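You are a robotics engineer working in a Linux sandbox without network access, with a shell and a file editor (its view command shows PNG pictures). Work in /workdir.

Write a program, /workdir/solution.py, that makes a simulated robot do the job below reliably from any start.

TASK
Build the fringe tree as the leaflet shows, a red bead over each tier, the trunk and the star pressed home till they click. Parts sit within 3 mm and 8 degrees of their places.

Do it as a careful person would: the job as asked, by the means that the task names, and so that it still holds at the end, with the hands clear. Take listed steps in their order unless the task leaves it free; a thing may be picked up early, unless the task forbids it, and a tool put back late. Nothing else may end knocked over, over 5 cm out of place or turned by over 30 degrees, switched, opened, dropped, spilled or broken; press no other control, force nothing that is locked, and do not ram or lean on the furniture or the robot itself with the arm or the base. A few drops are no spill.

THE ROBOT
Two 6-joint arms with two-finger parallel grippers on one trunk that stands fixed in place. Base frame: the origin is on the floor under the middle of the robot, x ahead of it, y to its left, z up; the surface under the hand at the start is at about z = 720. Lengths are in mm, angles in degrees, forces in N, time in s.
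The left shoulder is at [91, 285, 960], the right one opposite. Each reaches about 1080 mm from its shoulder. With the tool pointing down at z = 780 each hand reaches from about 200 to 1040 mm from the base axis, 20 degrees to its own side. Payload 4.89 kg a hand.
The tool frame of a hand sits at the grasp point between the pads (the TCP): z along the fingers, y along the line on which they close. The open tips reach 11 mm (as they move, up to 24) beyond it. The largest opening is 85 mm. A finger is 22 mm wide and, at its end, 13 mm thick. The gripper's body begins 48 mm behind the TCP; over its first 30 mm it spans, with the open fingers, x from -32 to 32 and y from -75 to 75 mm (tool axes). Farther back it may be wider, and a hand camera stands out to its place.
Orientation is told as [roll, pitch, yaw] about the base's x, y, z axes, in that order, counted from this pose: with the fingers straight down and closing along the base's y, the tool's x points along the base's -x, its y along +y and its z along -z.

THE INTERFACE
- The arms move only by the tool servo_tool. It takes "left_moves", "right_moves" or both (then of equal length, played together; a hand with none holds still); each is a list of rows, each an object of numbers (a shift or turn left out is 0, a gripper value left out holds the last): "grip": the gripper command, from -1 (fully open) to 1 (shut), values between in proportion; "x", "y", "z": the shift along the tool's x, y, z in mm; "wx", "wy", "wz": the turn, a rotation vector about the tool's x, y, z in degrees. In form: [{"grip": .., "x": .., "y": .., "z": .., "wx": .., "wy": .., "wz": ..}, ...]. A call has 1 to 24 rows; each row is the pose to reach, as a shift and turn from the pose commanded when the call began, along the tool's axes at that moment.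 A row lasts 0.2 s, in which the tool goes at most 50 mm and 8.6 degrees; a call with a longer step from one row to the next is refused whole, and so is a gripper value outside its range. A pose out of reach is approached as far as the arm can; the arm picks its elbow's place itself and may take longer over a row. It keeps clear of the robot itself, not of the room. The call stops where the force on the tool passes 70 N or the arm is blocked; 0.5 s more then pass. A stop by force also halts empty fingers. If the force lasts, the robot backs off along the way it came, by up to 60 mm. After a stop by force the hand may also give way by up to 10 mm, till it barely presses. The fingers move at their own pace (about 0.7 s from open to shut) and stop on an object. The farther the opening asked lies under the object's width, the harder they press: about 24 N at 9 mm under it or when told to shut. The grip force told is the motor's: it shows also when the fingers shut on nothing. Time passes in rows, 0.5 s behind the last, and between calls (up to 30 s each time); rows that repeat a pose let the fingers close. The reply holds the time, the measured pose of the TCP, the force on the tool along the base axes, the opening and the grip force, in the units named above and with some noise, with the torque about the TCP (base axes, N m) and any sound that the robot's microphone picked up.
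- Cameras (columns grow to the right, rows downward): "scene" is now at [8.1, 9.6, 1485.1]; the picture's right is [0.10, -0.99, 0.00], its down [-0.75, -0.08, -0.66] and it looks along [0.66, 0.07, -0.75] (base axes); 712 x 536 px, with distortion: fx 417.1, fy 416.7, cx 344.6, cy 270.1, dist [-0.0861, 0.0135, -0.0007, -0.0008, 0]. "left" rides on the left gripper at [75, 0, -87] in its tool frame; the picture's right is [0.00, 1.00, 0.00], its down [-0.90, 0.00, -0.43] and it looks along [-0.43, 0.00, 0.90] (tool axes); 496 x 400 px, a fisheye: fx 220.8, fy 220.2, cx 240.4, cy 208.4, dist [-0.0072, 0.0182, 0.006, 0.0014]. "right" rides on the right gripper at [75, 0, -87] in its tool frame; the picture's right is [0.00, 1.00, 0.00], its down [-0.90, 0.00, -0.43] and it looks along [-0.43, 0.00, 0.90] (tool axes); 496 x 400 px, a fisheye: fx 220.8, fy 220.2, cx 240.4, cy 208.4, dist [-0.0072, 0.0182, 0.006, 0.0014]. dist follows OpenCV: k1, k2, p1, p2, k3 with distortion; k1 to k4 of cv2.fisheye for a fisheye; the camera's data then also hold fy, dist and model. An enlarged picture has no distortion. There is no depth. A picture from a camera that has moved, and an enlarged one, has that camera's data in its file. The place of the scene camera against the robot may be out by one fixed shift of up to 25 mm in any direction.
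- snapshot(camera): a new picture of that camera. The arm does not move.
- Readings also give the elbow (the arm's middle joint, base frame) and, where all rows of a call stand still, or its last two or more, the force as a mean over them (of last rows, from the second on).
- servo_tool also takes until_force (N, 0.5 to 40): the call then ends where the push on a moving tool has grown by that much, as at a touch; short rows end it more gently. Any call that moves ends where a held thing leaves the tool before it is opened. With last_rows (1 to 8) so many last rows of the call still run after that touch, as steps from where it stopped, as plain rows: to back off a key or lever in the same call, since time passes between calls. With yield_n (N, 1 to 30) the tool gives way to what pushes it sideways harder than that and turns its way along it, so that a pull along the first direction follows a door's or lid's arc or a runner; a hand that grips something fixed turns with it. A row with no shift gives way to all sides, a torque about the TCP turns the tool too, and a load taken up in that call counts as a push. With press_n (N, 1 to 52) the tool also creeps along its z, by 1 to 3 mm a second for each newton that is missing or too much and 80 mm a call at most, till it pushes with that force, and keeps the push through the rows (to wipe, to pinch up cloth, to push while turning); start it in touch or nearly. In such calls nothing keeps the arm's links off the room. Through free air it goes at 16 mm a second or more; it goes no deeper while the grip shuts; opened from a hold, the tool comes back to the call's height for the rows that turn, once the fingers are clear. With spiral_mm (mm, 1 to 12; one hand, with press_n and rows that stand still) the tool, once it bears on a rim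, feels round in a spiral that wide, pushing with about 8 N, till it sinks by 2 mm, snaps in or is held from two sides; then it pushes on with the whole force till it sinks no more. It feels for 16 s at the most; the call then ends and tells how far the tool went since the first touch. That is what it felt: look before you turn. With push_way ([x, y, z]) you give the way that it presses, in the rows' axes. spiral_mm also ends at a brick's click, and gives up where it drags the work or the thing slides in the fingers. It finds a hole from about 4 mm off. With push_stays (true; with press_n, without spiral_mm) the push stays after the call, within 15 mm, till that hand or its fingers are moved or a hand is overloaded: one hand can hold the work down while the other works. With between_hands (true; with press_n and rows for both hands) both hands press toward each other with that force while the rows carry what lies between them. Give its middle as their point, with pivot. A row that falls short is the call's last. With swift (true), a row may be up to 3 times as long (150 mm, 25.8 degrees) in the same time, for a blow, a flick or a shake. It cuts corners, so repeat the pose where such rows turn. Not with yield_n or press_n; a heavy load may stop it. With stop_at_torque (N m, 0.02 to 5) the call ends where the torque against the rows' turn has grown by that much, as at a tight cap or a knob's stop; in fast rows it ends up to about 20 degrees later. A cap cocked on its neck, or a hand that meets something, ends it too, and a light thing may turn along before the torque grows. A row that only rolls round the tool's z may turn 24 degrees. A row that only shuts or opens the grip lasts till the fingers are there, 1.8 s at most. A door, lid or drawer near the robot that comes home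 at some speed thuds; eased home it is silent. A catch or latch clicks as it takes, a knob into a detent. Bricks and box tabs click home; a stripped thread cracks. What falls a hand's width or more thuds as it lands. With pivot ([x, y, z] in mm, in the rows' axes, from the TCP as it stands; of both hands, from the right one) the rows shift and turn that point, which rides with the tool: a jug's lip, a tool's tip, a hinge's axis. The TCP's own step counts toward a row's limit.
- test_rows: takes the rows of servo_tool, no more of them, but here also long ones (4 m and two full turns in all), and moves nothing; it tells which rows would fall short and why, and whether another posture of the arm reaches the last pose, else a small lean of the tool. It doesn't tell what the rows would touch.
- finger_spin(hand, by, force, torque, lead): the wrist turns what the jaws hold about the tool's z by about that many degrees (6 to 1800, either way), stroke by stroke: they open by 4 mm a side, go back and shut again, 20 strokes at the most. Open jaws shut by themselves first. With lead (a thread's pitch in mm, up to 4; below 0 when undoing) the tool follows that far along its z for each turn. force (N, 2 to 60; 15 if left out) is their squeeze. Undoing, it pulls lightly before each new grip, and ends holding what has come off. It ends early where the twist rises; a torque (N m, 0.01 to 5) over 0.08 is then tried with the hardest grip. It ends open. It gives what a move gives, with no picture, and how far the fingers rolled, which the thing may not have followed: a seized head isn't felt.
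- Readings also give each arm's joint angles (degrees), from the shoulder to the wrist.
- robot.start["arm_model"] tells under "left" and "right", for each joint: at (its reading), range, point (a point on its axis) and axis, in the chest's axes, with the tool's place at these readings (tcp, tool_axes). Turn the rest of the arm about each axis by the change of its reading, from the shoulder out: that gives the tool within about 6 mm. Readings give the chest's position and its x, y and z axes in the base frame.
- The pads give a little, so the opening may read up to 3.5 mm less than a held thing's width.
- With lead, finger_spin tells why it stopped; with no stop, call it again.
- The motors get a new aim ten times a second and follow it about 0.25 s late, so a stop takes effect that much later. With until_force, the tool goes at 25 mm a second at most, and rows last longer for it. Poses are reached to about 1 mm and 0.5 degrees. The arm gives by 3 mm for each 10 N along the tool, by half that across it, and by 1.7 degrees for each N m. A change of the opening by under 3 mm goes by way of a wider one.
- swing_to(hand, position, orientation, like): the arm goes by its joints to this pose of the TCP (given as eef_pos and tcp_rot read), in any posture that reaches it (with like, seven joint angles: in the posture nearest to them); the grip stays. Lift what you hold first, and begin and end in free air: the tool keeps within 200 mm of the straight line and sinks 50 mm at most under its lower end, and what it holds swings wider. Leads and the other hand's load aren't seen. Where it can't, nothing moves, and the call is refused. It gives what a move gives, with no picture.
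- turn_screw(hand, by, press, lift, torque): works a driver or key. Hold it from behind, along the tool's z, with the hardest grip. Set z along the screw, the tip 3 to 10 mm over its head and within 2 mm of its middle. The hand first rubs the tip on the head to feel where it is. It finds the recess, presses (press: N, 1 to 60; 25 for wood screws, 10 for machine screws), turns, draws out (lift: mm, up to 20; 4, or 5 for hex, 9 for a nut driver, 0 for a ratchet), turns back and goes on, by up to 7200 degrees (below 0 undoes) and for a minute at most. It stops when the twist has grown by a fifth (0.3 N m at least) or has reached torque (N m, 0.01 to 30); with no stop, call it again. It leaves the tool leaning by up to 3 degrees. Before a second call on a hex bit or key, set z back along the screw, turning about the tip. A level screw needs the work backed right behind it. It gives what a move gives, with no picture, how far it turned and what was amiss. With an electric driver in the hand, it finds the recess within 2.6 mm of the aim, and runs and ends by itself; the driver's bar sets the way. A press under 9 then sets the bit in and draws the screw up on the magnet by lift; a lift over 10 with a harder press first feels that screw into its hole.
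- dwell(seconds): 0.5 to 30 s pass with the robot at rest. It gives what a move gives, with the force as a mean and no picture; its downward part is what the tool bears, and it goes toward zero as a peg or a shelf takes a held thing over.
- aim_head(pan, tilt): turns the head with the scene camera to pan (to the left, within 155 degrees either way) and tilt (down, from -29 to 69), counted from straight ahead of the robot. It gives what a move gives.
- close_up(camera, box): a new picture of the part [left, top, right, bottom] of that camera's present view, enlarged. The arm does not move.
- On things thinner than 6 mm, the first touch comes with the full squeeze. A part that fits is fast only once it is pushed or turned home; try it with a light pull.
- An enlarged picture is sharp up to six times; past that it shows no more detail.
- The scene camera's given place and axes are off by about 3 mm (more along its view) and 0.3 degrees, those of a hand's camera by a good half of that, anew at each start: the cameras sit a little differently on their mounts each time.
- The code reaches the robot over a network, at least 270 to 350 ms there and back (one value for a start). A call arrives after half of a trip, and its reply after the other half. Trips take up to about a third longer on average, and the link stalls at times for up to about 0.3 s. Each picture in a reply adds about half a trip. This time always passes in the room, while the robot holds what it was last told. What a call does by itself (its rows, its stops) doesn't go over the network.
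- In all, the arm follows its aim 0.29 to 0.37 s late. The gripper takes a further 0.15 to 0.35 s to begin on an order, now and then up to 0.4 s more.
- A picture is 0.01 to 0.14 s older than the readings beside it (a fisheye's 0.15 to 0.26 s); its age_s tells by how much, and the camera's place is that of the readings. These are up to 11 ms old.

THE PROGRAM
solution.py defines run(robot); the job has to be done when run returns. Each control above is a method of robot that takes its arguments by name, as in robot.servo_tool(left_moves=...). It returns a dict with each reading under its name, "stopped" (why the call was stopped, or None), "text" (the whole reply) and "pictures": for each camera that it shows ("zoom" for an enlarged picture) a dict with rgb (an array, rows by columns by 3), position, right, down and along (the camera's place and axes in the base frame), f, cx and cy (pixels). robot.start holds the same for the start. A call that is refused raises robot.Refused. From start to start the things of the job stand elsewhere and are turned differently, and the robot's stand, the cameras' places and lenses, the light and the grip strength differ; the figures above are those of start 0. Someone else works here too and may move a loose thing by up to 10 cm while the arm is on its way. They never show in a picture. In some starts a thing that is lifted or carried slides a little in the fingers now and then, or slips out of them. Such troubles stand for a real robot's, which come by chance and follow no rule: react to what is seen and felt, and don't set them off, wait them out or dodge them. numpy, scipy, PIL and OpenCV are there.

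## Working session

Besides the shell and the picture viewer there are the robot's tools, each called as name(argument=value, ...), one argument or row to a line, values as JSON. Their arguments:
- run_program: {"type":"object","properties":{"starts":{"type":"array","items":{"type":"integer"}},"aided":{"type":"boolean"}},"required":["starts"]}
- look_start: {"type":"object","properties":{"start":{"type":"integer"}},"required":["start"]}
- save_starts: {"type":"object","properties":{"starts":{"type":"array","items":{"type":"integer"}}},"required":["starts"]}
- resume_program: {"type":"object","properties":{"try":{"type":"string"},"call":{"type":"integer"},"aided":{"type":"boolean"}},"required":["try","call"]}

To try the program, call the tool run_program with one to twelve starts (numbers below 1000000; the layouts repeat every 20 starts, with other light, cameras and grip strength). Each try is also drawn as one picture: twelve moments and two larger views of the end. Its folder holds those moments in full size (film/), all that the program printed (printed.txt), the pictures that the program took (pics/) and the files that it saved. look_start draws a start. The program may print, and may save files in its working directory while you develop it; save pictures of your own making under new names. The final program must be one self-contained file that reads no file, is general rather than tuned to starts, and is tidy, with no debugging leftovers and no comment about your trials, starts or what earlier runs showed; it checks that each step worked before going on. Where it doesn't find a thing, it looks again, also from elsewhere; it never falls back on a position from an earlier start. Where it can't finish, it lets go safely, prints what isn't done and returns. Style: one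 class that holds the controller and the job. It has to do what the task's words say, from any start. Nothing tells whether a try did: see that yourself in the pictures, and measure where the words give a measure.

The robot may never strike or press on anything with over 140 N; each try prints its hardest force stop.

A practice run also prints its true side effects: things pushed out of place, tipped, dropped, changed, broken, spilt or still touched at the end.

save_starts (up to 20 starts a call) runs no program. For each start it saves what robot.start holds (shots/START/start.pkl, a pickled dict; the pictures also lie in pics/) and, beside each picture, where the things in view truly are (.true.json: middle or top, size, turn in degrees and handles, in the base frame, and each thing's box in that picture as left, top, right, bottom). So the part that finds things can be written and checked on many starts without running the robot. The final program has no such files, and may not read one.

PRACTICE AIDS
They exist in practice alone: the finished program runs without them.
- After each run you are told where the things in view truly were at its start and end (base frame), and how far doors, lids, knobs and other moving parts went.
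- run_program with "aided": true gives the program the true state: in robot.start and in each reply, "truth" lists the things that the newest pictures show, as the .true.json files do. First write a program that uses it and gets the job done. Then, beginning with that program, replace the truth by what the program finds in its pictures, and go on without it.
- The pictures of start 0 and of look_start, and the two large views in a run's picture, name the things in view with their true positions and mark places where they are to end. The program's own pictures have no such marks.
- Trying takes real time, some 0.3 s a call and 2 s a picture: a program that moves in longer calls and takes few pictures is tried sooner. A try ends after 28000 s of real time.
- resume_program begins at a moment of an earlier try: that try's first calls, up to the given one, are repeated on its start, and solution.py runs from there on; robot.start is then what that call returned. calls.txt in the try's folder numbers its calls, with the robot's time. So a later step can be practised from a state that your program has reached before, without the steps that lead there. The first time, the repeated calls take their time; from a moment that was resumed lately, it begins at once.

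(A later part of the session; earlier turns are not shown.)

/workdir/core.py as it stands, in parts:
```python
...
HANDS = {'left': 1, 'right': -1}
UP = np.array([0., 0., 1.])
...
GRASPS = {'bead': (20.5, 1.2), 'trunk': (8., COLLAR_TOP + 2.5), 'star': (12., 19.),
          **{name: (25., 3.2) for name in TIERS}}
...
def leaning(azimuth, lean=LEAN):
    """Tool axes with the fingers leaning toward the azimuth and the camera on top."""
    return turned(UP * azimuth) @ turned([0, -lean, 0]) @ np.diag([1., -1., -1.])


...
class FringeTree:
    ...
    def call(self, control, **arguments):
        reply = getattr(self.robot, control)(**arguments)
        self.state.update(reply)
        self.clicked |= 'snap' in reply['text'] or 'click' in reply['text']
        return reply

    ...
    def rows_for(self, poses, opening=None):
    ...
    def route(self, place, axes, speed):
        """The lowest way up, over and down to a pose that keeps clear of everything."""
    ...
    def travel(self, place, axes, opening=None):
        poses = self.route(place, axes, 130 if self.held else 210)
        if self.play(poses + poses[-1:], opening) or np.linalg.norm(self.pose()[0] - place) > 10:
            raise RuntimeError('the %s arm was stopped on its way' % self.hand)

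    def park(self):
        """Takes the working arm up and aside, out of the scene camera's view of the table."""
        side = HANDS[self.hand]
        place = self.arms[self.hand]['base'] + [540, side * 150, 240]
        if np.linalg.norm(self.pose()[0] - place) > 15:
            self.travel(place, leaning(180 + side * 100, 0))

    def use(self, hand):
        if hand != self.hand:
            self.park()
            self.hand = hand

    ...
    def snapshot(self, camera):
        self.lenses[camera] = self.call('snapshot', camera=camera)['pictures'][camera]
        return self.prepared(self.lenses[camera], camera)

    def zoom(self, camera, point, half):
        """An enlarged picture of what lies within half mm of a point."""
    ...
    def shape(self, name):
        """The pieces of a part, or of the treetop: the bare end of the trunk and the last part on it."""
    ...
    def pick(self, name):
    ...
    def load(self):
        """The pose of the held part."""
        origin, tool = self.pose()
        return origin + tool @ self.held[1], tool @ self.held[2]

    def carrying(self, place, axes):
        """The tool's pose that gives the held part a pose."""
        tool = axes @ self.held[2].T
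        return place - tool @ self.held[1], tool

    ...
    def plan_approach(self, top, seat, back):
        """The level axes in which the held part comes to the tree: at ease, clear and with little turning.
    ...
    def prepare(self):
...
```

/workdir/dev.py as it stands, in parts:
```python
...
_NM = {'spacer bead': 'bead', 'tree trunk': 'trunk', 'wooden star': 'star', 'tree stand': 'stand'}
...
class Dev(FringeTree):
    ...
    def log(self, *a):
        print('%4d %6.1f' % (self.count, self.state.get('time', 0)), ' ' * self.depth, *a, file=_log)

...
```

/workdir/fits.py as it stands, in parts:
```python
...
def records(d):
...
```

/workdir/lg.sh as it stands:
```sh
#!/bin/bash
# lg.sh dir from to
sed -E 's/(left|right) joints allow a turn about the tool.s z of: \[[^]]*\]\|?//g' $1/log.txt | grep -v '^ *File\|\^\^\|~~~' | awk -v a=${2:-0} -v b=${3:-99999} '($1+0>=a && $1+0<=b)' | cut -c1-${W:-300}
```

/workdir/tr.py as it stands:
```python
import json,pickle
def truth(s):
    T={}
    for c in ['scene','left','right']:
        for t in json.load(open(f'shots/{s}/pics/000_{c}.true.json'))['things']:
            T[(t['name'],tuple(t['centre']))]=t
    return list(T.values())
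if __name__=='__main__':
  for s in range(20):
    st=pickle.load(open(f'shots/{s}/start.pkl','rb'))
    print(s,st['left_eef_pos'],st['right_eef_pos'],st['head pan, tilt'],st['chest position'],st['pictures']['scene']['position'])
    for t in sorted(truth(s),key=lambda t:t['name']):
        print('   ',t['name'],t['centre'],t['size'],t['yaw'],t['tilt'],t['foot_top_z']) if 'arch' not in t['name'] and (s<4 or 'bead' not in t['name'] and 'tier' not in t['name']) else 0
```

```bash
cd /workdir && W=220 ./lg.sh runs/013_start11 215 240; echo; W=220 ./lg.sh runs/013_start12 55 80; echo;  W=220 ./lg.sh runs/013_start12 138 165
```

```text
 215  469.8   inspect
 215  469.8    FIT 51 inspect smallest tier [548.9, 50.5, 993.8] moved [-0.6, 1.0, 0.6] turn [-0.1, 1.3, -0.0] share 0.61 ERR [-1.1, 0.5, 0.8] ttilt 1
 215  469.8   held [-12.9, -0.7, 25.2] tilt 1.4
 215  469.8   find_tip 10
 216  469.8    FIT 52 find_tip trunk [561.7, 130.5, 742.4] moved [0.8, 1.0, 0.0] turn [-0.0, -0.2, -0.0] share 0.91 ERR [-0.3, 0.5, 0.4] ttilt 0
 217  473.8     servo r 9  [560.9, 117.4, 983.2] F [0.2, -1.3, 0.4] w 24.5 24.5 
 218  475.1     servo r 2  [559.9, 119.0, 983.3] F [0.0, 0.4, -0.1] w 24.5 25.4 
 219  476.5     servo r 2  [559.9, 119.0, 984.2] F [-0.5, -0.3, -0.8] w 24.5 24.5 
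 220  477.9     servo r 2  [559.8, 119.0, 983.5] F [-0.1, 0.6, 0.2] w 24.5 24.8 
 220  477.9   lower 12 4
 221  480.1      servo r 6 {'until_force': 4} [560.7, 118.8, 973.8] F [-0.1, -1.1, -1.3] w 24.5 25.2 
 221  480.1   -> 1.06 load [562.0, 130.4, 947.9]
 221  480.1   lower 8 6
 222  482.1      servo r 8 {'until_force': 6} [560.9, 119.1, 970.2] F [0.0, -2.1, 1.1] w 24.5 25.2 TOUCH 6
 222  482.1   -> 6.44 load [562.2, 130.7, 944.3]
 222  482.1   lower 25 8
 223  483.5      servo r 6 {'until_force': 8} [560.8, 119.2, 969.9] F [-0.5, -2.6, 0.2] w 24.5 24.9 TOUCH 3
 223  483.5   -> 24.66 load [562.2, 130.8, 944.0]
 223  483.5   lower 7 4
 224  485.1      servo r 13 {'until_force': 4} [560.7, 119.0, 970.1] F [-0.8, -1.5, 0.1] w 24.5 25.0 TOUCH 4
 224  485.1   -> 34.86 load [562.1, 130.6, 944.2]
 224  485.1   !! thread RuntimeError('the smallest tier did not reach its seat')
 224  485.1  survey
 224  485.1   park
 225  490.2      servo r 18  [640.9, -197.0, 1128.2] F [0.9, 0.7, 0.6] w 24.5 25.2 
 226  494.6      servo r 17  [598.8, -569.7, 1198.2] F [-0.2, 0.0, -0.7] w 24.5 24.6 
 227  494.6  things [('bead', [733.0, 168.0, 721.0]), ('bead', [772.0, 379.0, 721.0]), ('star', [741.0, -300.0, 751.0])] stand [561.7, 130.5, 766.4]
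 227  494.6  thread
 228  500.1     servo r 15  [614.5, -208.4, 1097.7] F [0.2, 0.6, -1.2] w 24.5 24.6 
 229  503.9     servo r 14  [544.4, 36.9, 1020.9] F [-0.6, -0.6, -0.1] w 24.5 24.3 
 230  503.9   inspect
 230  503.9    FIT 53 inspect smallest tier [546.3, 50.3, 995.7] moved [2.0, -0.3, 0.7] turn [0.1, 1.8, -0.0] share 0.60 ERR [-0.7, 0.3, -0.3] ttilt 3
 230  503.9   held [-11.2, -0.3, 26.4] tilt 1.9
 230  503.9   find_tip 10
 231  503.9    FIT 54 find_tip trunk [562.1, 130.4, 742.4] moved [0.3, -0.1, 0.1] turn [-0.0, -0.1, -0.0] share 0.89 ERR [0.1, 0.4, 0.4] ttilt 0
 232  507.9     servo r 9  [560.1, 116.4, 983.3] F [0.3, 0.4, 0.7] w 24.5 25.2 
 232  507.9   lower 12 4
 233  510.1      servo r 6 {'until_force': 4} [560.2, 117.3, 970.4] F [-0.8, 0.3, -0.2] w 24.5 24.8 
 233  510.1   -> -1.27 load [562.4, 131.6, 945.7]
 233  510.1   lower 8 6
 234  512.3      servo r 6 {'until_force': 6} [560.2, 116.7, 962.4] F [0.1, -0.3, -0.8] w 24.5 24.8 
 234  512.3   -> -0.27 load [562.4, 131.0, 937.7]
 234  512.3   lower 25 8
 235  514.2      servo r 5 {'until_force': 8} [560.0, 117.1, 944.3] F [0.6, 0.7, -0.1] w 24.5 24.4 
 235  514.2   -> -0.02 load [562.0, 131.2, 919.4]
 235  514.2   lower 7 4
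 236  516.4      servo r 9 {'until_force': 4} [560.2, 116.1, 940.3] F [0.5, 0.5, 1.8] w 24.5 24.9 TOUCH 7
 236  516.4   -> 6.13 load [562.4, 130.4, 915.6]
 236  516.4   let_go
 237  518.0      servo r 1  [561.2, 115.9, 940.3] F [0.5, -0.1, -0.6] w 41.2 0.0 
 238  520.0      servo r 5  [550.8, 59.9, 981.1] F [0.0, 0.0, 0.2] w 41.2 0.1 
 238  520.0  pick bead
 238  520.0   plan_pick
 238  520.0   -> bead [772.0, 378.5, 720.5] left az 160
 238  520.0   park
 239  525.9      servo r 20  [598.6, -566.8, 1202.9] F [0.1, 0.7, 0.3] w 41.2 0.0 
 240  530.1     servo l 14  [739.7, 391.6, 854.0] F [0.5, 0.4, -0.3] w 38.4 0.1 

  55  122.2     servo r 1  [585.2, -115.7, 784.2] F [0.4, -0.5, 1.2] w 23.8 29.9 
  55  122.2  held [-14.7, -0.2, 25.5] tilt 0.0
  55  122.2  thread
  56  126.7     servo r 14  [638.6, -2.8, 1035.0] F [-0.5, 0.2, 0.9] w 23.8 29.8 
  57  126.7   inspect
  57  126.7    FIT 19 inspect largest tier [634.9, 6.5, 1008.2] moved [-0.2, 0.1, 0.9] turn [0.1, 1.0, 0.0] share 0.83 ERR [-0.1, -1.5, 1.2] ttilt 0
  57  126.7   held [-14.1, -0.3, 24.8] tilt 1.1
  57  126.7   find_tip 10
  58  126.7    FIT 20 find_tip trunk [598.5, 110.0, 742.5] moved [0.5, 0.5, -0.0] turn [0.0, -0.1, 0.0] share 0.98 ERR [0.5, -0.0, 0.5] ttilt 0
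  59  131.3     servo r 12  [603.1, 100.7, 984.5] F [-0.8, 0.1, -0.7] w 23.8 29.1 
  60  132.7     servo r 2  [603.1, 100.4, 985.4] F [-0.8, 0.3, -0.6] w 23.8 29.7 
  61  134.1     servo r 2  [601.3, 99.5, 985.2] F [0.4, -0.1, -0.1] w 23.8 29.9 
  62  135.5     servo r 2  [602.0, 99.7, 985.6] F [0.0, 0.8, -0.8] w 23.8 29.7 
  62  135.5   lower 12 4
  63  137.9      servo r 7 {'until_force': 4} [601.8, 99.6, 972.6] F [0.6, 0.9, -0.8] w 23.8 29.7 
  63  137.9   -> -0.96 load [598.1, 109.5, 946.1]
  63  137.9   lower 8 6
  64  139.7      servo r 7 {'until_force': 6} [602.8, 100.0, 970.0] F [-0.7, -0.9, -0.6] w 23.8 29.7 TOUCH 5
  64  139.7   -> 5.43 load [599.1, 109.8, 943.4]
  64  139.7   lower 25 8
  65  141.1      servo r 14 {'until_force': 8} [602.9, 99.9, 970.2] F [-1.1, -0.6, 0.1] w 23.8 30.6 TOUCH 3
  65  141.1   -> 132.13 load [599.2, 109.7, 943.6]
  65  141.1   lower 7 4
  66  142.7      servo r 21 {'until_force': 4} [603.1, 100.0, 970.5] F [-0.2, -1.0, 1.1] w 23.8 29.8 TOUCH 4
  66  142.7   -> 142.44 load [599.4, 109.9, 944.0]
  66  142.7   !! thread RuntimeError('the largest tier did not reach its seat')
  66  142.7  survey
  66  142.7   park
  67  147.7      servo r 17  [673.5, -212.8, 1128.0] F [-0.3, -0.4, -0.4] w 23.8 29.6 
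  68  152.0      servo r 17  [600.4, -568.9, 1197.7] F [0.4, 0.0, 0.3] w 23.8 29.7 
  69  152.0  things [('medium tier', [302.0, -127.0, 749.0]), ('large tier', [377.0, 380.0, 753.0]), ('small tier', [634.0, 358.0, 745.0]), ('smallest tier', [895.0, -135.0, 742.0]), ('bead', [447.0, -57.0, 721.0]), ('be
  69  152.0  thread
  70  157.9     servo r 14  [624.2, -239.4, 1105.2] F [-0.3, 0.1, -0.2] w 23.8 29.4 
  71  161.5     servo r 13  [576.7, -7.9, 1034.7] F [-1.5, 0.9, 0.1] w 23.8 29.9 
  72  161.5   inspect
  72  161.5    FIT 21 inspect largest tier [578.8, 2.6, 1008.4] moved [0.2, -0.4, 0.3] turn [0.1, 0.1, 0.0] share 0.92 ERR [-0.2, -1.4, 0.4] ttilt 1
  72  161.5   held [-13.7, 0.1, 24.8] tilt 0.1
  72  161.5   find_tip 10
  73  161.5    FIT 22 find_tip trunk [598.2, 110.1, 742.5] moved [-0.3, 0.1, -0.0] turn [-0.0, 0.1, 0.0] share 0.91 ERR [0.2, 0.1, 0.5] ttilt 0
  74  166.0     servo r 12  [598.3, 98.4, 985.1] F [0.0, 0.3, 1.7] w 23.8 30.1 
  75  167.3     servo r 2  [596.4, 99.4, 984.8] F [1.5, -0.2, -0.3] w 23.8 29.8 
  75  167.3   lower 12 4
  76  169.5      servo r 6 {'until_force': 4} [595.5, 100.0, 973.5] F [0.6, -0.7, -0.2] w 23.8 30.1 
  76  169.5   -> 0.27 load [597.5, 110.6, 947.3]
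  76  169.5   lower 8 6
  77  171.9      servo r 7 {'until_force': 6} [595.6, 99.9, 964.1] F [0.7, -1.5, -0.1] w 23.8 30.5 
  77  171.9   -> -0.19 load [597.8, 110.3, 937.8]
  77  171.9   lower 25 8
  78  175.7      servo r 14 {'until_force': 8} [596.0, 98.7, 895.2] F [0.1, 0.4, -0.2] w 23.8 29.2 
  79  178.5      servo r 13 {'until_force': 8} [596.5, 100.1, 860.5] F [0.3, -0.1, -0.4] w 23.8 29.9 TOUCH 10
  79  178.5   -> 22.71 load [598.7, 110.5, 834.2]
  79  178.5   lower 7 4
  80  182.1      servo r 13 {'until_force': 4} [595.6, 99.4, 842.9] F [1.1, 0.0, 0.3] w 23.8 29.8 

 138  308.4      servo l 19 {'until_force': 8} [599.2, 125.8, 875.0] F [-1.8, 1.2, 0.0] w 19.3 30.2 
 138  308.4   -> 0.25 load [599.5, 111.0, 850.7]
 138  308.4   lower 7 4
 139  310.6      servo l 9 {'until_force': 4} [599.3, 125.7, 870.3] F [0.1, -0.2, 1.4] w 19.3 29.4 TOUCH 7
 139  310.6   -> 5.55 load [599.2, 110.9, 846.0]
 139  310.6   let_go
 140  312.4      servo l 1  [599.2, 125.7, 870.3] F [-0.3, 0.0, -0.4] w 36.5 0.1 
 141  314.4      servo l 5  [599.8, 177.5, 917.4] F [0.6, -0.8, 0.5] w 36.5 0.0 
 141  314.4  pick medium tier
 141  314.4   plan_pick
 141  314.4   -> medium tier [301.6, -127.3, 748.6] right az -60
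 141  314.4   park
 142  318.9      servo l 15  [598.6, 569.6, 1199.3] F [-0.4, 0.5, -0.8] w 36.5 0.0 
 143  323.9     servo r 18  [317.9, -156.5, 885.9] F [-0.2, -0.1, -0.3] w 43.0 0.1 
 144  323.9   FIT 35 locate medium tier [303.6, -126.2, 748.6] moved [-0.1, -2.2, -0.0] turn [-0.0, -0.0, -0.0] share 0.98 ERR [0.6, -1.2, 0.6] ttilt 0
 145  326.7     servo r 5  [309.9, -137.5, 797.2] F [0.2, -0.5, 0.2] w 43.0 0.0 
 146  326.7   FIT 36 locate medium tier [303.3, -126.1, 748.6] moved [0.3, 0.2, 0.1] turn [0.0, 0.0, 0.0] share 0.96 ERR [0.3, -1.1, 0.6] ttilt 0
 147  329.6     servo r 7 {'until_force': 5} [309.0, -136.6, 775.4] F [0.0, 0.0, 0.2] w 43.0 0.1 
 148  331.9     servo r 1  [309.3, -135.9, 775.5] F [-0.1, 0.8, 0.9] w 25.7 29.9 
 148  331.9  held [-13.3, -0.2, 26.0] tilt 0.1
 148  331.9  thread
 149  335.4     servo r 21  [433.7, -82.1, 897.1] F [-0.5, -1.3, -1.2] w 0.0 24.0 stopped in row 10 (right hand): the held thing left the tool; the commanded pose is now the measured one
 149  335.4   !! thread RuntimeError('the medium tier slipped out of the fingers')
 149  335.4  survey
 149  335.4   park
 150  340.5      servo r 18  [599.5, -569.5, 1198.0] F [-0.7, -0.1, -0.5] w 0.0 23.9 
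 151  340.5  things [('medium tier', [342.0, -97.0, 749.0]), ('small tier', [634.0, 358.0, 745.0]), ('smallest tier', [896.0, -135.0, 742.0]), ('bead', [456.0, 129.0, 721.0]), ('bead', [521.0, 340.0, 721.0]), ('star', [5
 151  340.5  pick medium tier
 151  340.5   plan_pick
 151  340.5   -> medium tier [342.0, -97.2, 748.6] right az -70
 152  347.2     servo r 18  [355.9, -132.5, 887.9] F [0.4, 0.2, -0.4] w 43.6 0.0 
 153  347.2   FIT 37 locate medium tier [343.4, -96.7, 748.6] moved [0.0, -1.5, -0.0] turn [-0.0, -0.0, -0.0] share 0.97 ERR [0.4, -1.7, 0.6] ttilt 0
 154  349.8     servo r 5  [346.5, -107.5, 796.0] F [-0.6, -0.3, 0.4] w 43.6 0.1 
 155  349.8   FIT 38 locate medium tier [343.3, -96.2, 748.6] moved [0.5, -0.1, 0.1] turn [0.0, 0.0, -0.0] share 0.96 ERR [0.3, -1.2, 0.6] ttilt 0
 156  352.8     servo r 7 {'until_force': 5} [345.6, -106.4, 776.1] F [-0.3, -0.1, -0.7] w 43.6 0.1 
 157  354.1     servo r 2  [346.8, -106.1, 775.0] F [0.3, 0.5, -0.2] w 43.6 0.1 
 158  356.4     servo r 1  [346.8, -106.2, 775.2] F [0.0, -0.3, 0.1] w 26.0 29.6 
 158  356.4  held [-13.5, 0.1, 25.2] tilt 0.0
 158  356.4  thread
 159  361.9     servo r 19  [636.3, 11.9, 1027.5] F [0.0, 0.6, 0.0] w 26.0 29.5 
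 160  361.9   inspect
 160  361.9    FIT 39 inspect medium tier [632.7, 21.5, 1001.9] moved [-0.3, 0.2, 0.9] turn [0.0, 2.0, -0.0] share 0.55 ERR [0.7, -1.5, 0.9] ttilt 0
 160  361.9   held [-13.0, -0.1, 24.3] tilt 2.0
 160  361.9   find_tip 10
 161  361.9    FIT 40 find_tip trunk [599.4, 109.9, 742.5] moved [-0.2, -1.3, -0.0] turn [-0.1, 0.1, 0.0] share 1.00 ERR [0.4, -1.1, 0.5] ttilt 0
 162  366.0     servo r 10  [603.2, 98.5, 983.2] F [-0.1, 0.1, 0.4] w 26.0 30.3 
 163  367.4     servo r 2  [603.3, 99.3, 982.2] F [-0.5, -0.3, 0.0] w 26.0 29.0 
 164  368.8     servo r 2  [602.3, 99.3, 982.5] F [0.0, 0.5, 0.5] w 26.0 29.6 
 165  370.1     servo r 2  [603.4, 100.1, 983.1] F [0.0, 0.0, 0.1] w 26.0 29.6 
 165  370.1   lower 12 4
```

```bash
cd /workdir && ls shots/1 shots/1/pics; python - <<'E'
import json,glob,pickle,numpy as np
from fits import *
for d in sorted(glob.glob('runs/01[23]_start*')):
    s=int(d.split('start')[1])
    T=[]
    for f in glob.glob(f'shots/{s}/pics/*.true.json'):
        j=json.load(open(f)); T+= j['things'] if isinstance(j,dict) else j
    out=[]
    for r in records(d):
        if r['caller'] in('locate','calibrate','plant_trunk') and r['truth']:
            t=r['truth']; c=[np.linalg.norm(np.array(u['centre'])[:2]-t['centre'][:2]) for u in T if u['name']==t['name']]
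            if c and min(c)>2: out.append((r['call'],t['name'],round(min(c)),t['centre']))
    print(d,out)
E
```

```text
shots/1:
pics
start.pkl

shots/1/pics:
000_left.json
000_left.png
000_left.true.json
000_right.json
000_right.png
000_right.true.json
000_scene.json
000_scene.png
000_scene.true.json
runs/012_start0 []
runs/012_start1 []
runs/012_start2 []
runs/012_start4 []
runs/012_start5 []
runs/013_start1 []
runs/013_start10 []
runs/013_start11 []
runs/013_start12 [(153, 'medium fringe tier', 50, [343.0, -95.0, 740.0]), (155, 'medium fringe tier', 50, [343.0, -95.0, 740.0])]
runs/013_start13 []
runs/013_start14 []
runs/013_start15 []
runs/013_start5 []
runs/013_start6 []
runs/013_start7 []
runs/013_start8 [(79, 'spacer bead', 208, [468.0, 461.0, 730.0]), (83, 'spacer bead', 208, [468.0, 461.0, 730.0])]
runs/013_start9 [(258, 'spacer bead', 128, [523.0, 101.0, 826.0])]
```

```bash
cd /workdir && for d in runs/013_start*; do echo $d $(grep -c . $d/log.txt); grep -h "inspect" $d/log.txt | grep FIT | awk '{print}' | sed -E 's/.*inspect (.*) \[.*\] moved (\[[^]]*\]) turn (\[[^]]*\]).*ttilt (.*)/\1 \2 \3 \4/' | awk -F'[][,]' '{m=sqrt($2*$2+$3*$3+$4*$4); if (m>2.2 || $10+0>2) print "   ",$0}'; done; cat runs/013_start8/printed.txt; grep -h "heard" runs/013_start*/log.txt | sed -E 's/.*(heard[^|]*).*/\1/' | sort | uniq -c
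```

```text
runs/013_start1 493
    bead [2.6, 0.4, -0.3] [0.0, -4.0, 0.0] 2
runs/013_start10 498
    bead [4.4, 0.4, -0.3] [-0.3, -2.6, -0.0] 2
runs/013_start11 521
    bead [-4.5, -0.7, 0.2] [0.1, 1.9, 0.0] 4
    bead [3.4, -0.9, 0.3] [0.2, -0.0, 0.0] 0
    star [1.7, 0.3, -2.9] [-0.0, -2.8, 0.0] 3
runs/013_start12 490
    bead [4.3, 0.8, 0.9] [-0.2, -1.8, -0.0] 2
    bead [-2.5, 0.2, 0.2] [0.0, -1.3, -0.0] 2
runs/013_start13 492
    bead [1.9, 0.1, 1.3] [0.0, -1.0, -0.0] 2
runs/013_start14 495
runs/013_start15 481
runs/013_start5 484
    bead [-5.2, 0.4, -0.4] [0.0, -2.4, -0.0] 0
runs/013_start6 482
runs/013_start7 468
runs/013_start8 168
runs/013_start9 562
the bead slipped out of the fingers
the bead is not where it was
the bead is not where it was

  File "solution.py", line 1104, in method
    out = inner(self, *a, **k)
  File "solution.py", line 820, in pick
    axes = self.locate(thing, axes, 30)
  File "solution.py", line 802, in locate
    raise RuntimeError('the %s is not where it was' % name)
RuntimeError: the bead is not where it was

     22 heard: snap
```

```bash
cd /workdir && python - <<'E'
import glob,re,numpy as np,collections
G=collections.defaultdict(list)
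for d in sorted(glob.glob('runs/01[23]_start*')):
    L=open(d+'/log.txt').read().split('\n'); cur=None; part=None
    for l in L:
        m=re.search(r' pick (.*)$',l)
        if m and '!!' not in l: part=m.group(1).split()[-1]
        m=re.search(r'lower (\d+ \d+)',l)
        if m: cur=m.group(1); F=[];T=False; continue
        if cur and 'servo' in l:
            F.append(eval(re.search(r'F (\[.*?\])',l).group(1))); T|='TOUCH' in l
        m=re.search(r'-> (\S+) load',l)
        if m and cur:
            G[part,cur].append((float(m.group(1)),T,max(np.hypot(f[0],f[1]) for f in F),d[5:],l[:4])); cur=None
for k,v in sorted(G.items()):
    a=np.array([x[:3] for x in v],float)
    print(k,len(v),'short pct',np.percentile(a[:,0],[0,5,50,95,100]).round(1),'touch',a[:,1].sum(),'lat',np.percentile(a[:,2],[50,90,100]).round(1))
    if k[1] in('25 8','12 4','8 6','8 5'): print('   ',[(x[0],x[3],x[4]) for x in v if x[1]])
E
W=200 ./lg.sh runs/013_start1 28 50 | tail -32
```

```text
('bead', '12 4') 78 short pct [-1.9 -1.4 -0.   1.2  1.6] touch 0.0 lat [0.6 0.9 1.6]
    []
('bead', '25 8') 78 short pct [-2.000e+00 -1.200e+00  1.000e-01  1.600e+00  1.202e+02] touch 2.0 lat [0.8 2.8 3.9]
    [(120.24, '012_start1', '  84'), (66.41, '013_start9', ' 166')]
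('bead', '7 4') 78 short pct [4.2 4.5 5.4 6.5 8.3] touch 78.0 lat [0.6 1.4 3.6]
('bead', '8 6') 78 short pct [-1.7 -0.8  0.2  1.6  6.3] touch 2.0 lat [0.8 2.4 3.3]
    [(6.26, '012_start1', '  83'), (6.07, '013_start9', ' 165')]
('star', '10 7') 13 short pct [2.2 2.3 3.5 5.  5.8] touch 9.0 lat [1.  2.4 2.6]
('star', '8 5') 13 short pct [-1.1 -0.8  0.1  1.1  1.1] touch 0.0 lat [0.6 1.8 2.1]
    []
('tier', '12 4') 84 short pct [-1.6 -0.9  0.2  1.2  6.9] touch 1.0 lat [0.6 1.1 1.5]
    [(6.9, '013_start9', ' 225')]
('tier', '25 8') 84 short pct [ -2.1  -1.5   0.2  21.1 132.1] touch 6.0 lat [0.9 3.2 4.4]
    [(11.81, '013_start11', '  64'), (24.66, '013_start11', ' 223'), (132.13, '013_start12', '  65'), (22.71, '013_start12', '  79'), (25.66, '013_start9', ' 227'), (24.48, '013_start9', ' 240')]
('tier', '7 4') 84 short pct [  3.    5.1   5.8   7.  142.4] touch 84.0 lat [0.7 1.3 1.7]
('tier', '8 6') 84 short pct [-2.5 -0.9  0.1  5.7 14.8] touch 7.0 lat [0.9 2.1 3.3]
    [(6.44, '013_start11', ' 222'), (5.43, '013_start12', '  64'), (5.72, '013_start14', ' 228'), (4.75, '013_start6', ' 100'), (14.78, '013_start9', ' 226'), (6.13, '013_start9', ' 239'), (5.96, '013_start9', ' 252')]
('trunk', '10 7') 15 short pct [1.9 2.1 2.8 3.4 3.6] touch 8.0 lat [0.8 3.4 4. ]
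('trunk', '8 5') 17 short pct [-1.1 -0.9 -0.1  3.3  3.6] touch 2.0 lat [0.9 2.1 2.5]
    [(3.26, '012_start1', '  41'), (3.62, '013_start5', '  45')]
  33   81.8  plant_trunk
  34   86.4     servo r 14  [569.0, -136.3, 881.0] F [-0.6, 0.2, 0.0] w 8.2 39.5 
  35   86.4   FIT 14 plant_trunk stand [581.3, -64.4, 766.8] moved [-1.4, -1.1, -0.0] turn [-0.0, 0.0, -0.0] share 0.82 ERR [-0.7, -1.4, 0.8] ttilt 0
  36   89.1     servo r 5  [581.9, -74.7, 876.7] F [0.1, 0.4, 0.3] w 8.2 39.4 
  37   89.1   FIT 15 side_view stand [581.0, -64.1, 766.8] moved [-0.3, 0.3, -0.0] turn [-0.0, -0.0, 0.0] share 0.94 ERR [-1.0, -1.1, 0.8] ttilt 0
  37   89.1   inspect
  37   89.1    FIT 16 inspect trunk [583.5, -63.7, 787.7] moved [-0.7, -0.1, 0.8] turn [0.1, 0.0, 0.0] share 0.96 ERR [-0.5, -1.7, 1.7] ttilt 0
  37   89.1   held [-61.1, 0.2, 65.6] tilt 0.1
  37   89.1   push_home 24.0
  38   91.9      servo r 5  [577.6, -75.9, 858.3] F [0.0, -0.1, 0.4] w 8.2 39.8 
  39   93.3      servo r 2  [579.8, -76.0, 859.4] F [-0.1, -0.1, 0.1] w 8.2 39.6 
  40   94.9      servo r 2  [578.5, -74.9, 859.1] F [-0.7, 0.1, 0.5] w 8.2 40.1 
  41   96.3      servo r 2  [579.6, -75.0, 859.4] F [0.7, 0.1, 0.2] w 8.2 39.5 
  41   96.3    lower 8 5
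  42   98.7       servo r 7 {'until_force': 5} [580.0, -76.0, 850.2] F [-0.3, -0.2, -0.4] w 8.2 39.8 
  42   98.7    -> 0.38 load [581.4, -64.9, 761.2]
  42   98.7    lower 10 7
  43  102.1       servo r 12 {'until_force': 7} [579.5, -76.0, 832.4] F [0.1, 0.8, 0.0] w 8.2 39.7 heard: snap|TOUCH 12
  43  102.1    -> 2.6 load [581.2, -64.8, 743.4]
  43  102.1    press 10
  44  104.7       servo r 8 {'press_n': 10} [579.4, -76.1, 832.3] F [-1.5, 0.7, 9.3] w 8.2 39.4 
  44  104.7    -> None load [581.4, -64.2, 743.4]
  44  104.7   let_go
  45  106.8      servo r 1  [579.4, -76.1, 832.3] F [0.2, 0.6, -0.1] w 24.3 0.2 
  46  108.8      servo r 5  [570.8, -129.8, 875.2] F [0.8, -0.6, 0.5] w 24.3 0.1 
  46  108.8  pick largest tier
  46  108.8   plan_pick
  46  108.8   -> largest tier [871.0, -71.5, 756.8] right az -100
  47  112.6     servo r 10  [862.7, -105.9, 895.5] F [-0.1, 0.2, -0.2] w 43.5 0.1 
  48  112.6   FIT 17 locate largest tier [864.5, -72.4, 756.8] moved [-2.0, 6.3, -0.0] turn [-0.0, 0.0, -0.0] share 0.98 ERR [-0.5, -1.4, 0.8] ttilt 0
  49  115.4     servo r 5  [865.2, -83.8, 802.3] F [0.9, -0.5, 0.4] w 43.5 0.0 
  50  115.4   FIT 18 locate largest tier [864.6, -72.4, 756.9] moved [0.1, -0.1, 0.0] turn [0.0, 0.0, 0.0] share 1.00 ERR [-0.4, -1.4, 0.9] ttilt 0
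```

```bash
cd /workdir && cat t_survey.py; ls runs/013_start12/pics | grep scene; ls runs/013_start12/film
```

```text
import pickle,glob,json,time,sys
from core import *
from an import load
from tr import truth
from PIL import Image
class Fake:
    def __init__(s,n): s.start=pickle.load(open(f'shots/{n}/start.pkl','rb'))
NM={'spacer bead':'bead','tree trunk':'trunk','wooden star':'star','tree stand':'stand'}
def make(n,pic=None):
    j=FringeTree(Fake(n)); pic=pic or j.lenses['scene']
    j.park=lambda:None; j.snapshot=lambda c:j.prepared(pic,"scene"); j.zoom=lambda *a:j.prepared(pic,"scene"); j.survey(); return j
def check(n,j):
    T=[(NM.get(t['name'],t['name'].replace(' fringe','')),np.array(t['centre'][:2])) for t in truth(n)]
    T=[t for t in T if t[0] in SHAPES]
    F=[(t['name'],t['place'][:2]) for t in j.things]+([('stand',j.stand[:2])] if j.stand is not None else [])
    E=[];miss=[]
    for nm,p in T:
        c=[(np.linalg.norm(q-p),i) for i,(k,q) in enumerate(F) if k==nm]
        if c and min(c)[0]<45: E.append(F.pop(min(c)[1])[1]-p)
        else: miss.append((nm,p))
    E=np.array(E); print(n,'bias',E.mean(0).round(),'max',np.abs(E-E.mean(0)).max().round(),'miss',miss,'extra',[(k,q.round()) for k,q in F])
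if __name__=='__main__':
    for n in range(20): check(n,make(n))
    ims=[]
    for d in sorted(glob.glob('runs/007*')):
        n=int(d.split('start')[1]); t=time.time(); j=make(n,load(d+'/pics/008_scene')); check(n,j); ims.append(np.clip(j.unknown*2,0,255)[::-1,::-1])
    print(time.time()-t)
    Image.fromarray(np.vstack([np.hstack(ims[i:i+4]) for i in range(0,12,4)]).astype('u1')).save('/tmp/a.png')
000_scene.json
000_scene.png
006_scene.json
006_scene.png
036_scene.json
036_scene.png
091_scene.json
091_scene.png
186_scene.json
186_scene.png
295_scene.json
295_scene.png
296_scene.json
296_scene.png
00_0s.png
01_18s.png
02_56s.png
03_78s.png
04_104s.png
05_152s.png
06_182s.png
07_262s.png
08_330s.png
09_402s.png
10_553s.png
11_554s.png
```

```bash
cd /workdir && cp core.py core_v1.py && cat > drop.py <<'E'

import random
def run(robot):
    job = Dev(robot)
    job.prepare()
    rnd = random.Random(int(job.stand[0] * 10))
    for name in ['star', 'trunk', 'largest tier', 'bead', 'medium tier', 'bead', 'smallest tier', 'bead', 'small tier']:
        try:
            job.pick(name)
            top = job.stand + UP * (25 if name == 'trunk' else 220)
            axes = job.plan_approach(top, top, 80)
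            poses = job.route(*job.carrying(top - axes[:, 0] * 80, axes), 130)[:14]
            rows = job.rows_for(poses)
            k = rnd.randint(1, min(8, len(rows) - 1))
            rows[k]['grip'] = 1 - (GRASPS[name][0] + 25) / 42.5
            job.held = None
            job.call('servo_tool', **{job.hand + '_moves': rows})
            job.log('DROP', name, k)
        except Exception as e:
            job.log('!!', name, repr(e))
            job.held = None
    job.park()
    job.call('dwell', seconds=3)
    out = dict(table=job.table, grey=job.grey, stand=job.stand, things=job.things, holder=job.holder, views=[])
    strip = lambda v: {k: x for k, x in v.items() if k != 'tones'}
    out['scene'] = strip(job.snapshot('scene'))
    truth = job.state['truth']
    truth = truth['things'] if isinstance(truth, dict) else truth
    out['truth'] = truth
    for t in truth:
        n = _NM.get(t['name'])
        job.log(t)
        if n in ('bead', 'star', 'trunk'):
            out['views'].append((t, strip(job.zoom('scene', np.array(t['centre'], float), 120 if n == 'trunk' else 40))))
    out['hand'] = []
    for hand in HANDS:
        job.use(hand)
        s = HANDS[hand]
        for x, y in ((420, 400), (720, 130)):
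            try:
                job.travel(np.array([x, s * y, job.table + 340]), leaning(180 + s * 100, 25), opening=85)
                out['hand'].append(strip(job.snapshot(hand)))
            except Exception as e:
                job.log('!!', hand, x, y, repr(e))
    pickle.dump(out, open('out.pkl', 'wb'))
E
cat core.py dev.py drop.py > solution.py
```

```text
(no output)
```

run_program(
  starts=[3,16,17,18,19,28],
  aided=true,
)

```text
start 3: the program ran to its end; ended at 288 s after 124 calls; force stops 0; side effects: none; picture: runs/014_start3/film.png
truly, at the start (base frame, mm): tree stand middle [666.0, -56.0, 743.0], turned -85.0 degrees; largest fringe tier middle [710.0, -232.0, 744.0], turned -92.0 degrees; spacer bead middle [534.0, 291.0, 727.0], turned -116.0 degrees; large fringe tier middle [763.0, 179.0, 742.0], turned 67.0 degrees; spacer bead middle [588.0, 225.0, 727.0], turned 60.0 degrees; medium fringe tier middle [497.0, -151.0, 740.0], turned -164.0 degrees; spacer bead middle [625.0, 371.0, 727.0], turned 70.0 degrees; small fringe tier middle [829.0, -88.0, 738.0], turned 143.0 degrees; spacer bead middle [757.0, 67.0, 727.0], turned 80.0 degrees; smallest fringe tier middle [482.0, -382.0, 736.0], turned 106.0 degrees; spacer bead middle [450.0, -53.0, 727.0], turned 125.0 degrees; tree trunk middle [791.0, -383.0, 832.0], turned -104.0 degrees; wooden star middle [714.0, -364.0, 779.0], turned -104.0 degrees; trunk holder middle [752.0, -373.0, 740.0], turned -104.0 degrees; blue cord arch middle [715.0, 471.0, 770.0], turned 0.0 degrees; tree leaflet middle [979.0, 210.0, 853.0], turned -90.0 degrees
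truly, at the end (base frame, mm): tree stand middle [666.0, -56.0, 743.0], turned -85.0 degrees; largest fringe tier middle [689.0, -175.0, 768.0], turned -92.0 degrees; spacer bead middle [593.0, 298.0, 727.0], turned -107.0 degrees; large fringe tier middle [763.0, 179.0, 742.0], turned 67.0 degrees; spacer bead middle [818.0, 326.0, 730.0], turned 11.0 degrees; medium fringe tier middle [509.0, -142.0, 748.0], turned -163.0 degrees; spacer bead middle [625.0, 371.0, 727.0], turned 70.0 degrees; small fringe tier middle [779.0, -105.0, 738.0], turned 149.0 degrees; spacer bead middle [757.0, 67.0, 727.0], turned 80.0 degrees; smallest fringe tier middle [548.0, -328.0, 736.0], turned 102.0 degrees; spacer bead middle [531.0, -94.0, 728.0], turned 78.0 degrees; tree trunk middle [769.0, -152.0, 750.0], turned -100.0 degrees; wooden star middle [684.0, -446.0, 727.0], turned 123.0 degrees; orange cord arch middle [715.0, 559.0, 798.0], turned 0.0 degrees; trunk holder middle [751.0, -373.0, 740.0], turned -104.0 degrees; green cord arch middle [715.0, 515.0, 784.0], turned 0.0 degrees

start 16: the program ran to its end; ended at 271 s after 123 calls; force stops 0; side effects: none; picture: runs/014_start16/film.png
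truly, at the start (base frame, mm): tree stand middle [534.0, 22.0, 743.0], turned 10.0 degrees; largest fringe tier middle [782.0, -67.0, 744.0], turned 34.0 degrees; spacer bead middle [356.0, -94.0, 727.0], turned -65.0 degrees; large fringe tier middle [360.0, 397.0, 742.0], turned 171.0 degrees; spacer bead middle [651.0, 84.0, 727.0], turned 86.0 degrees; medium fringe tier middle [329.0, 23.0, 740.0], turned -68.0 degrees; spacer bead middle [606.0, 433.0, 727.0], turned -106.0 degrees; small fringe tier middle [560.0, 286.0, 738.0], turned 58.0 degrees; spacer bead middle [320.0, 246.0, 727.0], turned 48.0 degrees; smallest fringe tier middle [373.0, -255.0, 736.0], turned 120.0 degrees; spacer bead middle [368.0, 184.0, 727.0], turned -66.0 degrees; tree trunk middle [688.0, -276.0, 832.0], turned -117.0 degrees; wooden star middle [616.0, -240.0, 779.0], turned -117.0 degrees; trunk holder middle [652.0, -258.0, 740.0], turned -117.0 degrees; tree leaflet middle [825.0, 347.0, 853.0], turned -88.0 degrees; blue cord arch middle [565.0, 571.0, 770.0], turned 0.0 degrees
truly, at the end (base frame, mm): tree stand middle [534.0, 22.0, 743.0], turned 10.0 degrees; largest fringe tier middle [703.0, -59.0, 744.0], turned 30.0 degrees; spacer bead middle [801.0, -295.0, 730.0], turned 147.0 degrees; large fringe tier middle [360.0, 397.0, 742.0], turned 171.0 degrees; spacer bead middle [651.0, 84.0, 727.0], turned 86.0 degrees; medium fringe tier middle [368.0, 20.0, 740.0], turned -68.0 degrees; spacer bead middle [606.0, 433.0, 727.0], turned -106.0 degrees; small fringe tier middle [556.0, 230.0, 738.0], turned 52.0 degrees; spacer bead middle [287.0, 304.0, 727.0], turned 75.0 degrees; smallest fringe tier middle [474.0, -179.0, 736.0], turned 125.0 degrees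; spacer bead middle [446.0, 113.0, 727.0], turned -49.0 degrees; tree trunk middle [606.0, -102.0, 750.0], turned -142.0 degrees; wooden star middle [650.0, -258.0, 757.0], turned -102.0 degrees; trunk holder middle [651.0, -258.0, 740.0], turned -117.0 degrees; orange cord arch middle [565.0, 659.0, 798.0], turned 0.0 degrees; green cord arch middle [565.0, 615.0, 784.0], turned 0.0 degrees

start 17: the program ran to its end; ended at 258 s after 124 calls; force stops 0; side effects: none; picture: runs/014_start17/film.png
truly, at the start (base frame, mm): tree stand middle [590.0, 101.0, 743.0], turned -89.0 degrees; largest fringe tier middle [766.0, -41.0, 744.0], turned 125.0 degrees; spacer bead middle [446.0, 333.0, 727.0], turned 28.0 degrees; large fringe tier middle [563.0, 266.0, 742.0], turned -13.0 degrees; spacer bead middle [430.0, 106.0, 727.0], turned -175.0 degrees; medium fringe tier middle [556.0, -80.0, 740.0], turned 49.0 degrees; spacer bead middle [452.0, -56.0, 727.0], turned 137.0 degrees; small fringe tier middle [695.0, 427.0, 738.0], turned -28.0 degrees; spacer bead middle [346.0, 434.0, 727.0], turned -98.0 degrees; smallest fringe tier middle [384.0, -228.0, 736.0], turned 41.0 degrees; spacer bead middle [728.0, 267.0, 727.0], turned -93.0 degrees; tree trunk middle [698.0, -247.0, 832.0], turned -65.0 degrees; wooden star middle [626.0, -281.0, 779.0], turned -65.0 degrees; trunk holder middle [662.0, -264.0, 740.0], turned -65.0 degrees
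truly, at the end (base frame, mm): tree stand middle [590.0, 101.0, 743.0], turned -89.0 degrees; largest fringe tier middle [694.0, 20.0, 771.0], turned 113.0 degrees; spacer bead middle [431.0, 418.0, 727.0], turned -7.0 degrees; large fringe tier middle [563.0, 266.0, 742.0], turned -13.0 degrees; spacer bead middle [448.0, 100.0, 727.0], turned -164.0 degrees; medium fringe tier middle [566.0, -46.0, 740.0], turned 55.0 degrees; spacer bead middle [544.0, 13.0, 727.0], turned -128.0 degrees; small fringe tier middle [658.0, 329.0, 738.0], turned -39.0 degrees; spacer bead middle [346.0, 434.0, 727.0], turned -98.0 degrees; smallest fringe tier middle [445.0, -193.0, 736.0], turned 32.0 degrees; spacer bead middle [728.0, 267.0, 727.0], turned -93.0 degrees; tree trunk middle [659.0, 0.0, 752.0], turned 165.0 degrees; wooden star middle [694.0, -344.0, 727.0], turned 63.0 degrees; trunk holder middle [663.0, -264.0, 740.0], turned -65.0 degrees; orange cord arch middle [615.0, 709.0, 798.0], turned 0.0 degrees; green cord arch middle [615.0, 665.0, 784.0], turned 0.0 degrees

start 18: the program ran to its end; ended at 245 s after 110 calls; force stops 0; side effects: none; picture: runs/014_start18/film.png
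truly, at the start (base frame, mm): tree stand middle [437.0, 95.0, 743.0], turned -125.0 degrees; largest fringe tier middle [420.0, -277.0, 744.0], turned -71.0 degrees; spacer bead middle [583.0, 180.0, 727.0], turned -68.0 degrees; large fringe tier middle [569.0, 292.0, 742.0], turned 93.0 degrees; spacer bead middle [684.0, 181.0, 727.0], turned -81.0 degrees; medium fringe tier middle [791.0, 21.0, 740.0], turned 83.0 degrees; spacer bead middle [427.0, 212.0, 727.0], turned -39.0 degrees; small fringe tier middle [353.0, 410.0, 738.0], turned 116.0 degrees; spacer bead middle [571.0, 59.0, 727.0], turned -177.0 degrees; smallest fringe tier middle [592.0, -240.0, 736.0], turned -154.0 degrees; spacer bead middle [472.0, 433.0, 727.0], turned 176.0 degrees; tree trunk middle [614.0, -87.0, 832.0], turned -59.0 degrees; wooden star middle [545.0, -128.0, 779.0], turned -59.0 degrees; tree leaflet middle [819.0, 425.0, 853.0], turned -93.0 degrees; trunk holder middle [579.0, -107.0, 740.0], turned -59.0 degrees; blue cord arch middle [565.0, 621.0, 770.0], turned 0.0 degrees
truly, at the end (base frame, mm): tree stand middle [437.0, 95.0, 743.0], turned -125.0 degrees; largest fringe tier middle [448.0, -213.0, 744.0], turned -70.0 degrees; spacer bead middle [566.0, 151.0, 727.0], turned -86.0 degrees; large fringe tier middle [569.0, 292.0, 742.0], turned 93.0 degrees; spacer bead middle [524.0, 0.0, 727.0], turned -12.0 degrees; medium fringe tier middle [701.0, 35.0, 740.0], turned 82.0 degrees; spacer bead middle [497.0, 172.0, 727.0], turned -60.0 degrees; small fringe tier middle [397.0, 346.0, 738.0], turned 111.0 degrees; spacer bead middle [571.0, 59.0, 727.0], turned -177.0 degrees; smallest fringe tier middle [575.0, -180.0, 736.0], turned -153.0 degrees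; spacer bead middle [472.0, 433.0, 727.0], turned 176.0 degrees; tree trunk middle [469.0, 36.0, 768.0], turned -82.0 degrees; wooden star middle [547.0, -127.0, 779.0], turned -67.0 degrees; trunk holder middle [581.0, -106.0, 740.0], turned -59.0 degrees; orange cord arch middle [565.0, 709.0, 798.0], turned 0.0 degrees; green cord arch middle [565.0, 665.0, 784.0], turned 0.0 degrees

start 19: the program ran to its end; ended at 264 s after 119 calls; force stops 0; side effects: none; picture: runs/014_start19/film.png
truly, at the start (base frame, mm): tree stand middle [381.0, 103.0, 743.0], turned -110.0 degrees; largest fringe tier middle [723.0, -108.0, 744.0], turned -142.0 degrees; spacer bead middle [491.0, 10.0, 727.0], turned 88.0 degrees; large fringe tier middle [597.0, 170.0, 742.0], turned 135.0 degrees; spacer bead middle [390.0, 267.0, 727.0], turned -54.0 degrees; medium fringe tier middle [458.0, -107.0, 740.0], turned 125.0 degrees; spacer bead middle [655.0, 352.0, 727.0], turned -68.0 degrees; small fringe tier middle [302.0, 307.0, 738.0], turned -45.0 degrees; spacer bead middle [482.0, 219.0, 727.0], turned 176.0 degrees; smallest fringe tier middle [438.0, -333.0, 736.0], turned 171.0 degrees; spacer bead middle [477.0, 380.0, 727.0], turned -99.0 degrees; tree trunk middle [615.0, -276.0, 832.0], turned -59.0 degrees; wooden star middle [546.0, -317.0, 779.0], turned -59.0 degrees; tree leaflet middle [829.0, 260.0, 853.0], turned -90.0 degrees; blue cord arch middle [565.0, 521.0, 770.0], turned 0.0 degrees; trunk holder middle [580.0, -297.0, 740.0], turned -59.0 degrees
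truly, at the end (base frame, mm): tree stand middle [381.0, 103.0, 743.0], turned -110.0 degrees; largest fringe tier middle [625.0, -38.0, 744.0], turned -139.0 degrees; large fringe tier middle [597.0, 170.0, 742.0], turned 135.0 degrees; spacer bead middle [413.0, 226.0, 727.0], turned -84.0 degrees; medium fringe tier middle [466.0, 11.0, 740.0], turned 125.0 degrees; spacer bead middle [711.0, 404.0, 727.0], turned -157.0 degrees; small fringe tier middle [337.0, 275.0, 738.0], turned -42.0 degrees; spacer bead middle [482.0, 219.0, 727.0], turned 176.0 degrees; smallest fringe tier middle [451.0, -276.0, 736.0], turned 171.0 degrees; spacer bead middle [477.0, 380.0, 727.0], turned -99.0 degrees; tree trunk middle [544.0, -123.0, 734.0], turned 38.0 degrees; wooden star middle [571.0, -196.0, 727.0], turned -27.0 degrees; orange cord arch middle [565.0, 609.0, 798.0], turned 0.0 degrees; trunk holder middle [579.0, -297.0, 740.0], turned -59.0 degrees; green cord arch middle [565.0, 565.0, 784.0], turned 0.0 degrees; blue cord arch middle [565.0, 521.0, 770.0], turned 0.0 degrees

start 28: the program ran to its end; ended at 276 s after 126 calls; force stops 0; side effects: none; picture: runs/014_start28/film.png
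truly, at the start (base frame, mm): tree stand middle [597.0, 72.0, 743.0], turned -83.0 degrees; largest fringe tier middle [863.0, -69.0, 744.0], turned -99.0 degrees; spacer bead middle [596.0, -169.0, 727.0], turned 12.0 degrees; large fringe tier middle [610.0, 234.0, 742.0], turned -12.0 degrees; spacer bead middle [709.0, 199.0, 727.0], turned 17.0 degrees; medium fringe tier middle [583.0, -84.0, 740.0], turned 2.0 degrees; spacer bead middle [476.0, 71.0, 727.0], turned -129.0 degrees; small fringe tier middle [712.0, 398.0, 738.0], turned -71.0 degrees; spacer bead middle [495.0, 19.0, 727.0], turned 133.0 degrees; smallest fringe tier middle [799.0, -373.0, 736.0], turned 33.0 degrees; spacer bead middle [444.0, 254.0, 727.0], turned 90.0 degrees; tree trunk middle [680.0, -262.0, 832.0], turned -108.0 degrees; wooden star middle [604.0, -238.0, 779.0], turned -108.0 degrees; trunk holder middle [642.0, -250.0, 740.0], turned -108.0 degrees; tree leaflet middle [916.0, 256.0, 853.0], turned -86.0 degrees; blue cord arch middle [665.0, 571.0, 770.0], turned 0.0 degrees
truly, at the end (base frame, mm): tree stand middle [597.0, 72.0, 743.0], turned -83.0 degrees; largest fringe tier middle [810.0, -49.0, 744.0], turned -102.0 degrees; spacer bead middle [596.0, -169.0, 727.0], turned 12.0 degrees; large fringe tier middle [610.0, 234.0, 742.0], turned -12.0 degrees; spacer bead middle [709.0, 199.0, 727.0], turned 17.0 degrees; medium fringe tier middle [586.0, -25.0, 763.0], turned 2.0 degrees; spacer bead middle [388.0, 184.0, 727.0], turned -162.0 degrees; small fringe tier middle [675.0, 305.0, 738.0], turned -88.0 degrees; smallest fringe tier middle [777.0, -279.0, 736.0], turned 33.0 degrees; spacer bead middle [628.0, 336.0, 727.0], turned 65.0 degrees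; tree trunk middle [674.0, -119.0, 728.0], turned 174.0 degrees; wooden star middle [615.0, -176.0, 749.0], turned -99.0 degrees; trunk holder middle [641.0, -250.0, 740.0], turned -108.0 degrees; orange cord arch middle [665.0, 659.0, 798.0], turned 0.0 degrees; green cord arch middle [665.0, 615.0, 784.0], turned 0.0 degrees; blue cord arch middle [665.0, 571.0, 770.0], turned 0.0 degrees
```

```bash
cd /workdir && for s in 3 16 17 18 19 28; do echo == $s; grep -h "DROP\|!!" runs/014_start$s/log.txt | cut -c12-120 | tr '\n' ';'; echo; done; python - <<'E'
import pickle,numpy as np,cv2
from PIL import Image
ims=[]
for s in (3,16,17,18,19,28):
    o=pickle.load(open(f'runs/014_start{s}/out.pkl','rb'))
    print(s,[(t['name'].replace(' fringe','').replace('spacer ',''),t['tilt']) for t in o['truth'] if t['tilt']>2])
    im=o['scene']['rgb']; h,w=im.shape[:2]
    ims.append(cv2.resize(im[int(h*.2):int(h*.8),int(w*.12):int(w*.88)],(760,450),interpolation=cv2.INTER_CUBIC))
print(o['truth'][2])
Image.fromarray(np.vstack([np.hstack(ims[i:i+2]) for i in (0,2,4)])).save('/tmp/a.png')
E
```

```text
== 3
  DROP star 2;  DROP trunk 6;  DROP largest tier 7;  DROP bead 3;  DROP medium tier 2;  DROP bead 1;  DROP smallest tier 6;  DROP bead 4;  DROP small tier 4;
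== 16
  DROP star 1;  DROP trunk 4;  DROP largest tier 5;  DROP bead 8;  DROP medium tier 3;  DROP bead 6;  DROP smallest tier 8;  DROP bead 4;  DROP small tier 4;
== 17
  DROP star 2;  DROP trunk 6;  DROP largest tier 8;  DROP bead 2;  DROP medium tier 4;  DROP bead 3;  DROP smallest tier 5;  DROP bead 2;  DROP small tier 6;
== 18
  DROP star 2;  DROP trunk 6;  DROP largest tier 5;  DROP bead 7;  DROP medium tier 5;  DROP bead 3;  DROP smallest tier 4;   !! pick RuntimeError('the bead is not where it was');  !! bead RuntimeError('the bead is not where it was');  DROP small tier 5;
== 19
  DROP star 7;  DROP trunk 2;  DROP largest tier 6;  DROP bead 1;  DROP medium tier 7;  DROP bead 3;  DROP smallest tier 4;  DROP bead 4;  DROP small tier 3;
== 28
  DROP star 8;  DROP trunk 2;  DROP largest tier 4;  DROP bead 6;  DROP medium tier 8;  DROP bead 4;  DROP smallest tier 5;  DROP bead 4;  DROP small tier 6;
3 [('largest tier', 23), ('bead', 90), ('medium tier', 10), ('tree trunk', 76), ('wooden star', 92)]
16 [('bead', 90), ('tree trunk', 76), ('wooden star', 92)]
17 [('largest tier', 27), ('bead', 180), ('bead', 180), ('tree trunk', 75), ('wooden star', 92)]
18 [('bead', 180), ('tree trunk', 65)]
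19 [('bead', 180), ('tree trunk', 96), ('wooden star', 92)]
28 [('medium tier', 33), ('bead', 90), ('tree trunk', 92)]
{'name': 'spacer bead', 'centre': [596.0, -169.0, 727.0], 'size': [21.0, 21.0, 15.0], 'yaw': 12.0, 'tilt': 0, 'foot_top_z': [720.0, 735.0]}
```

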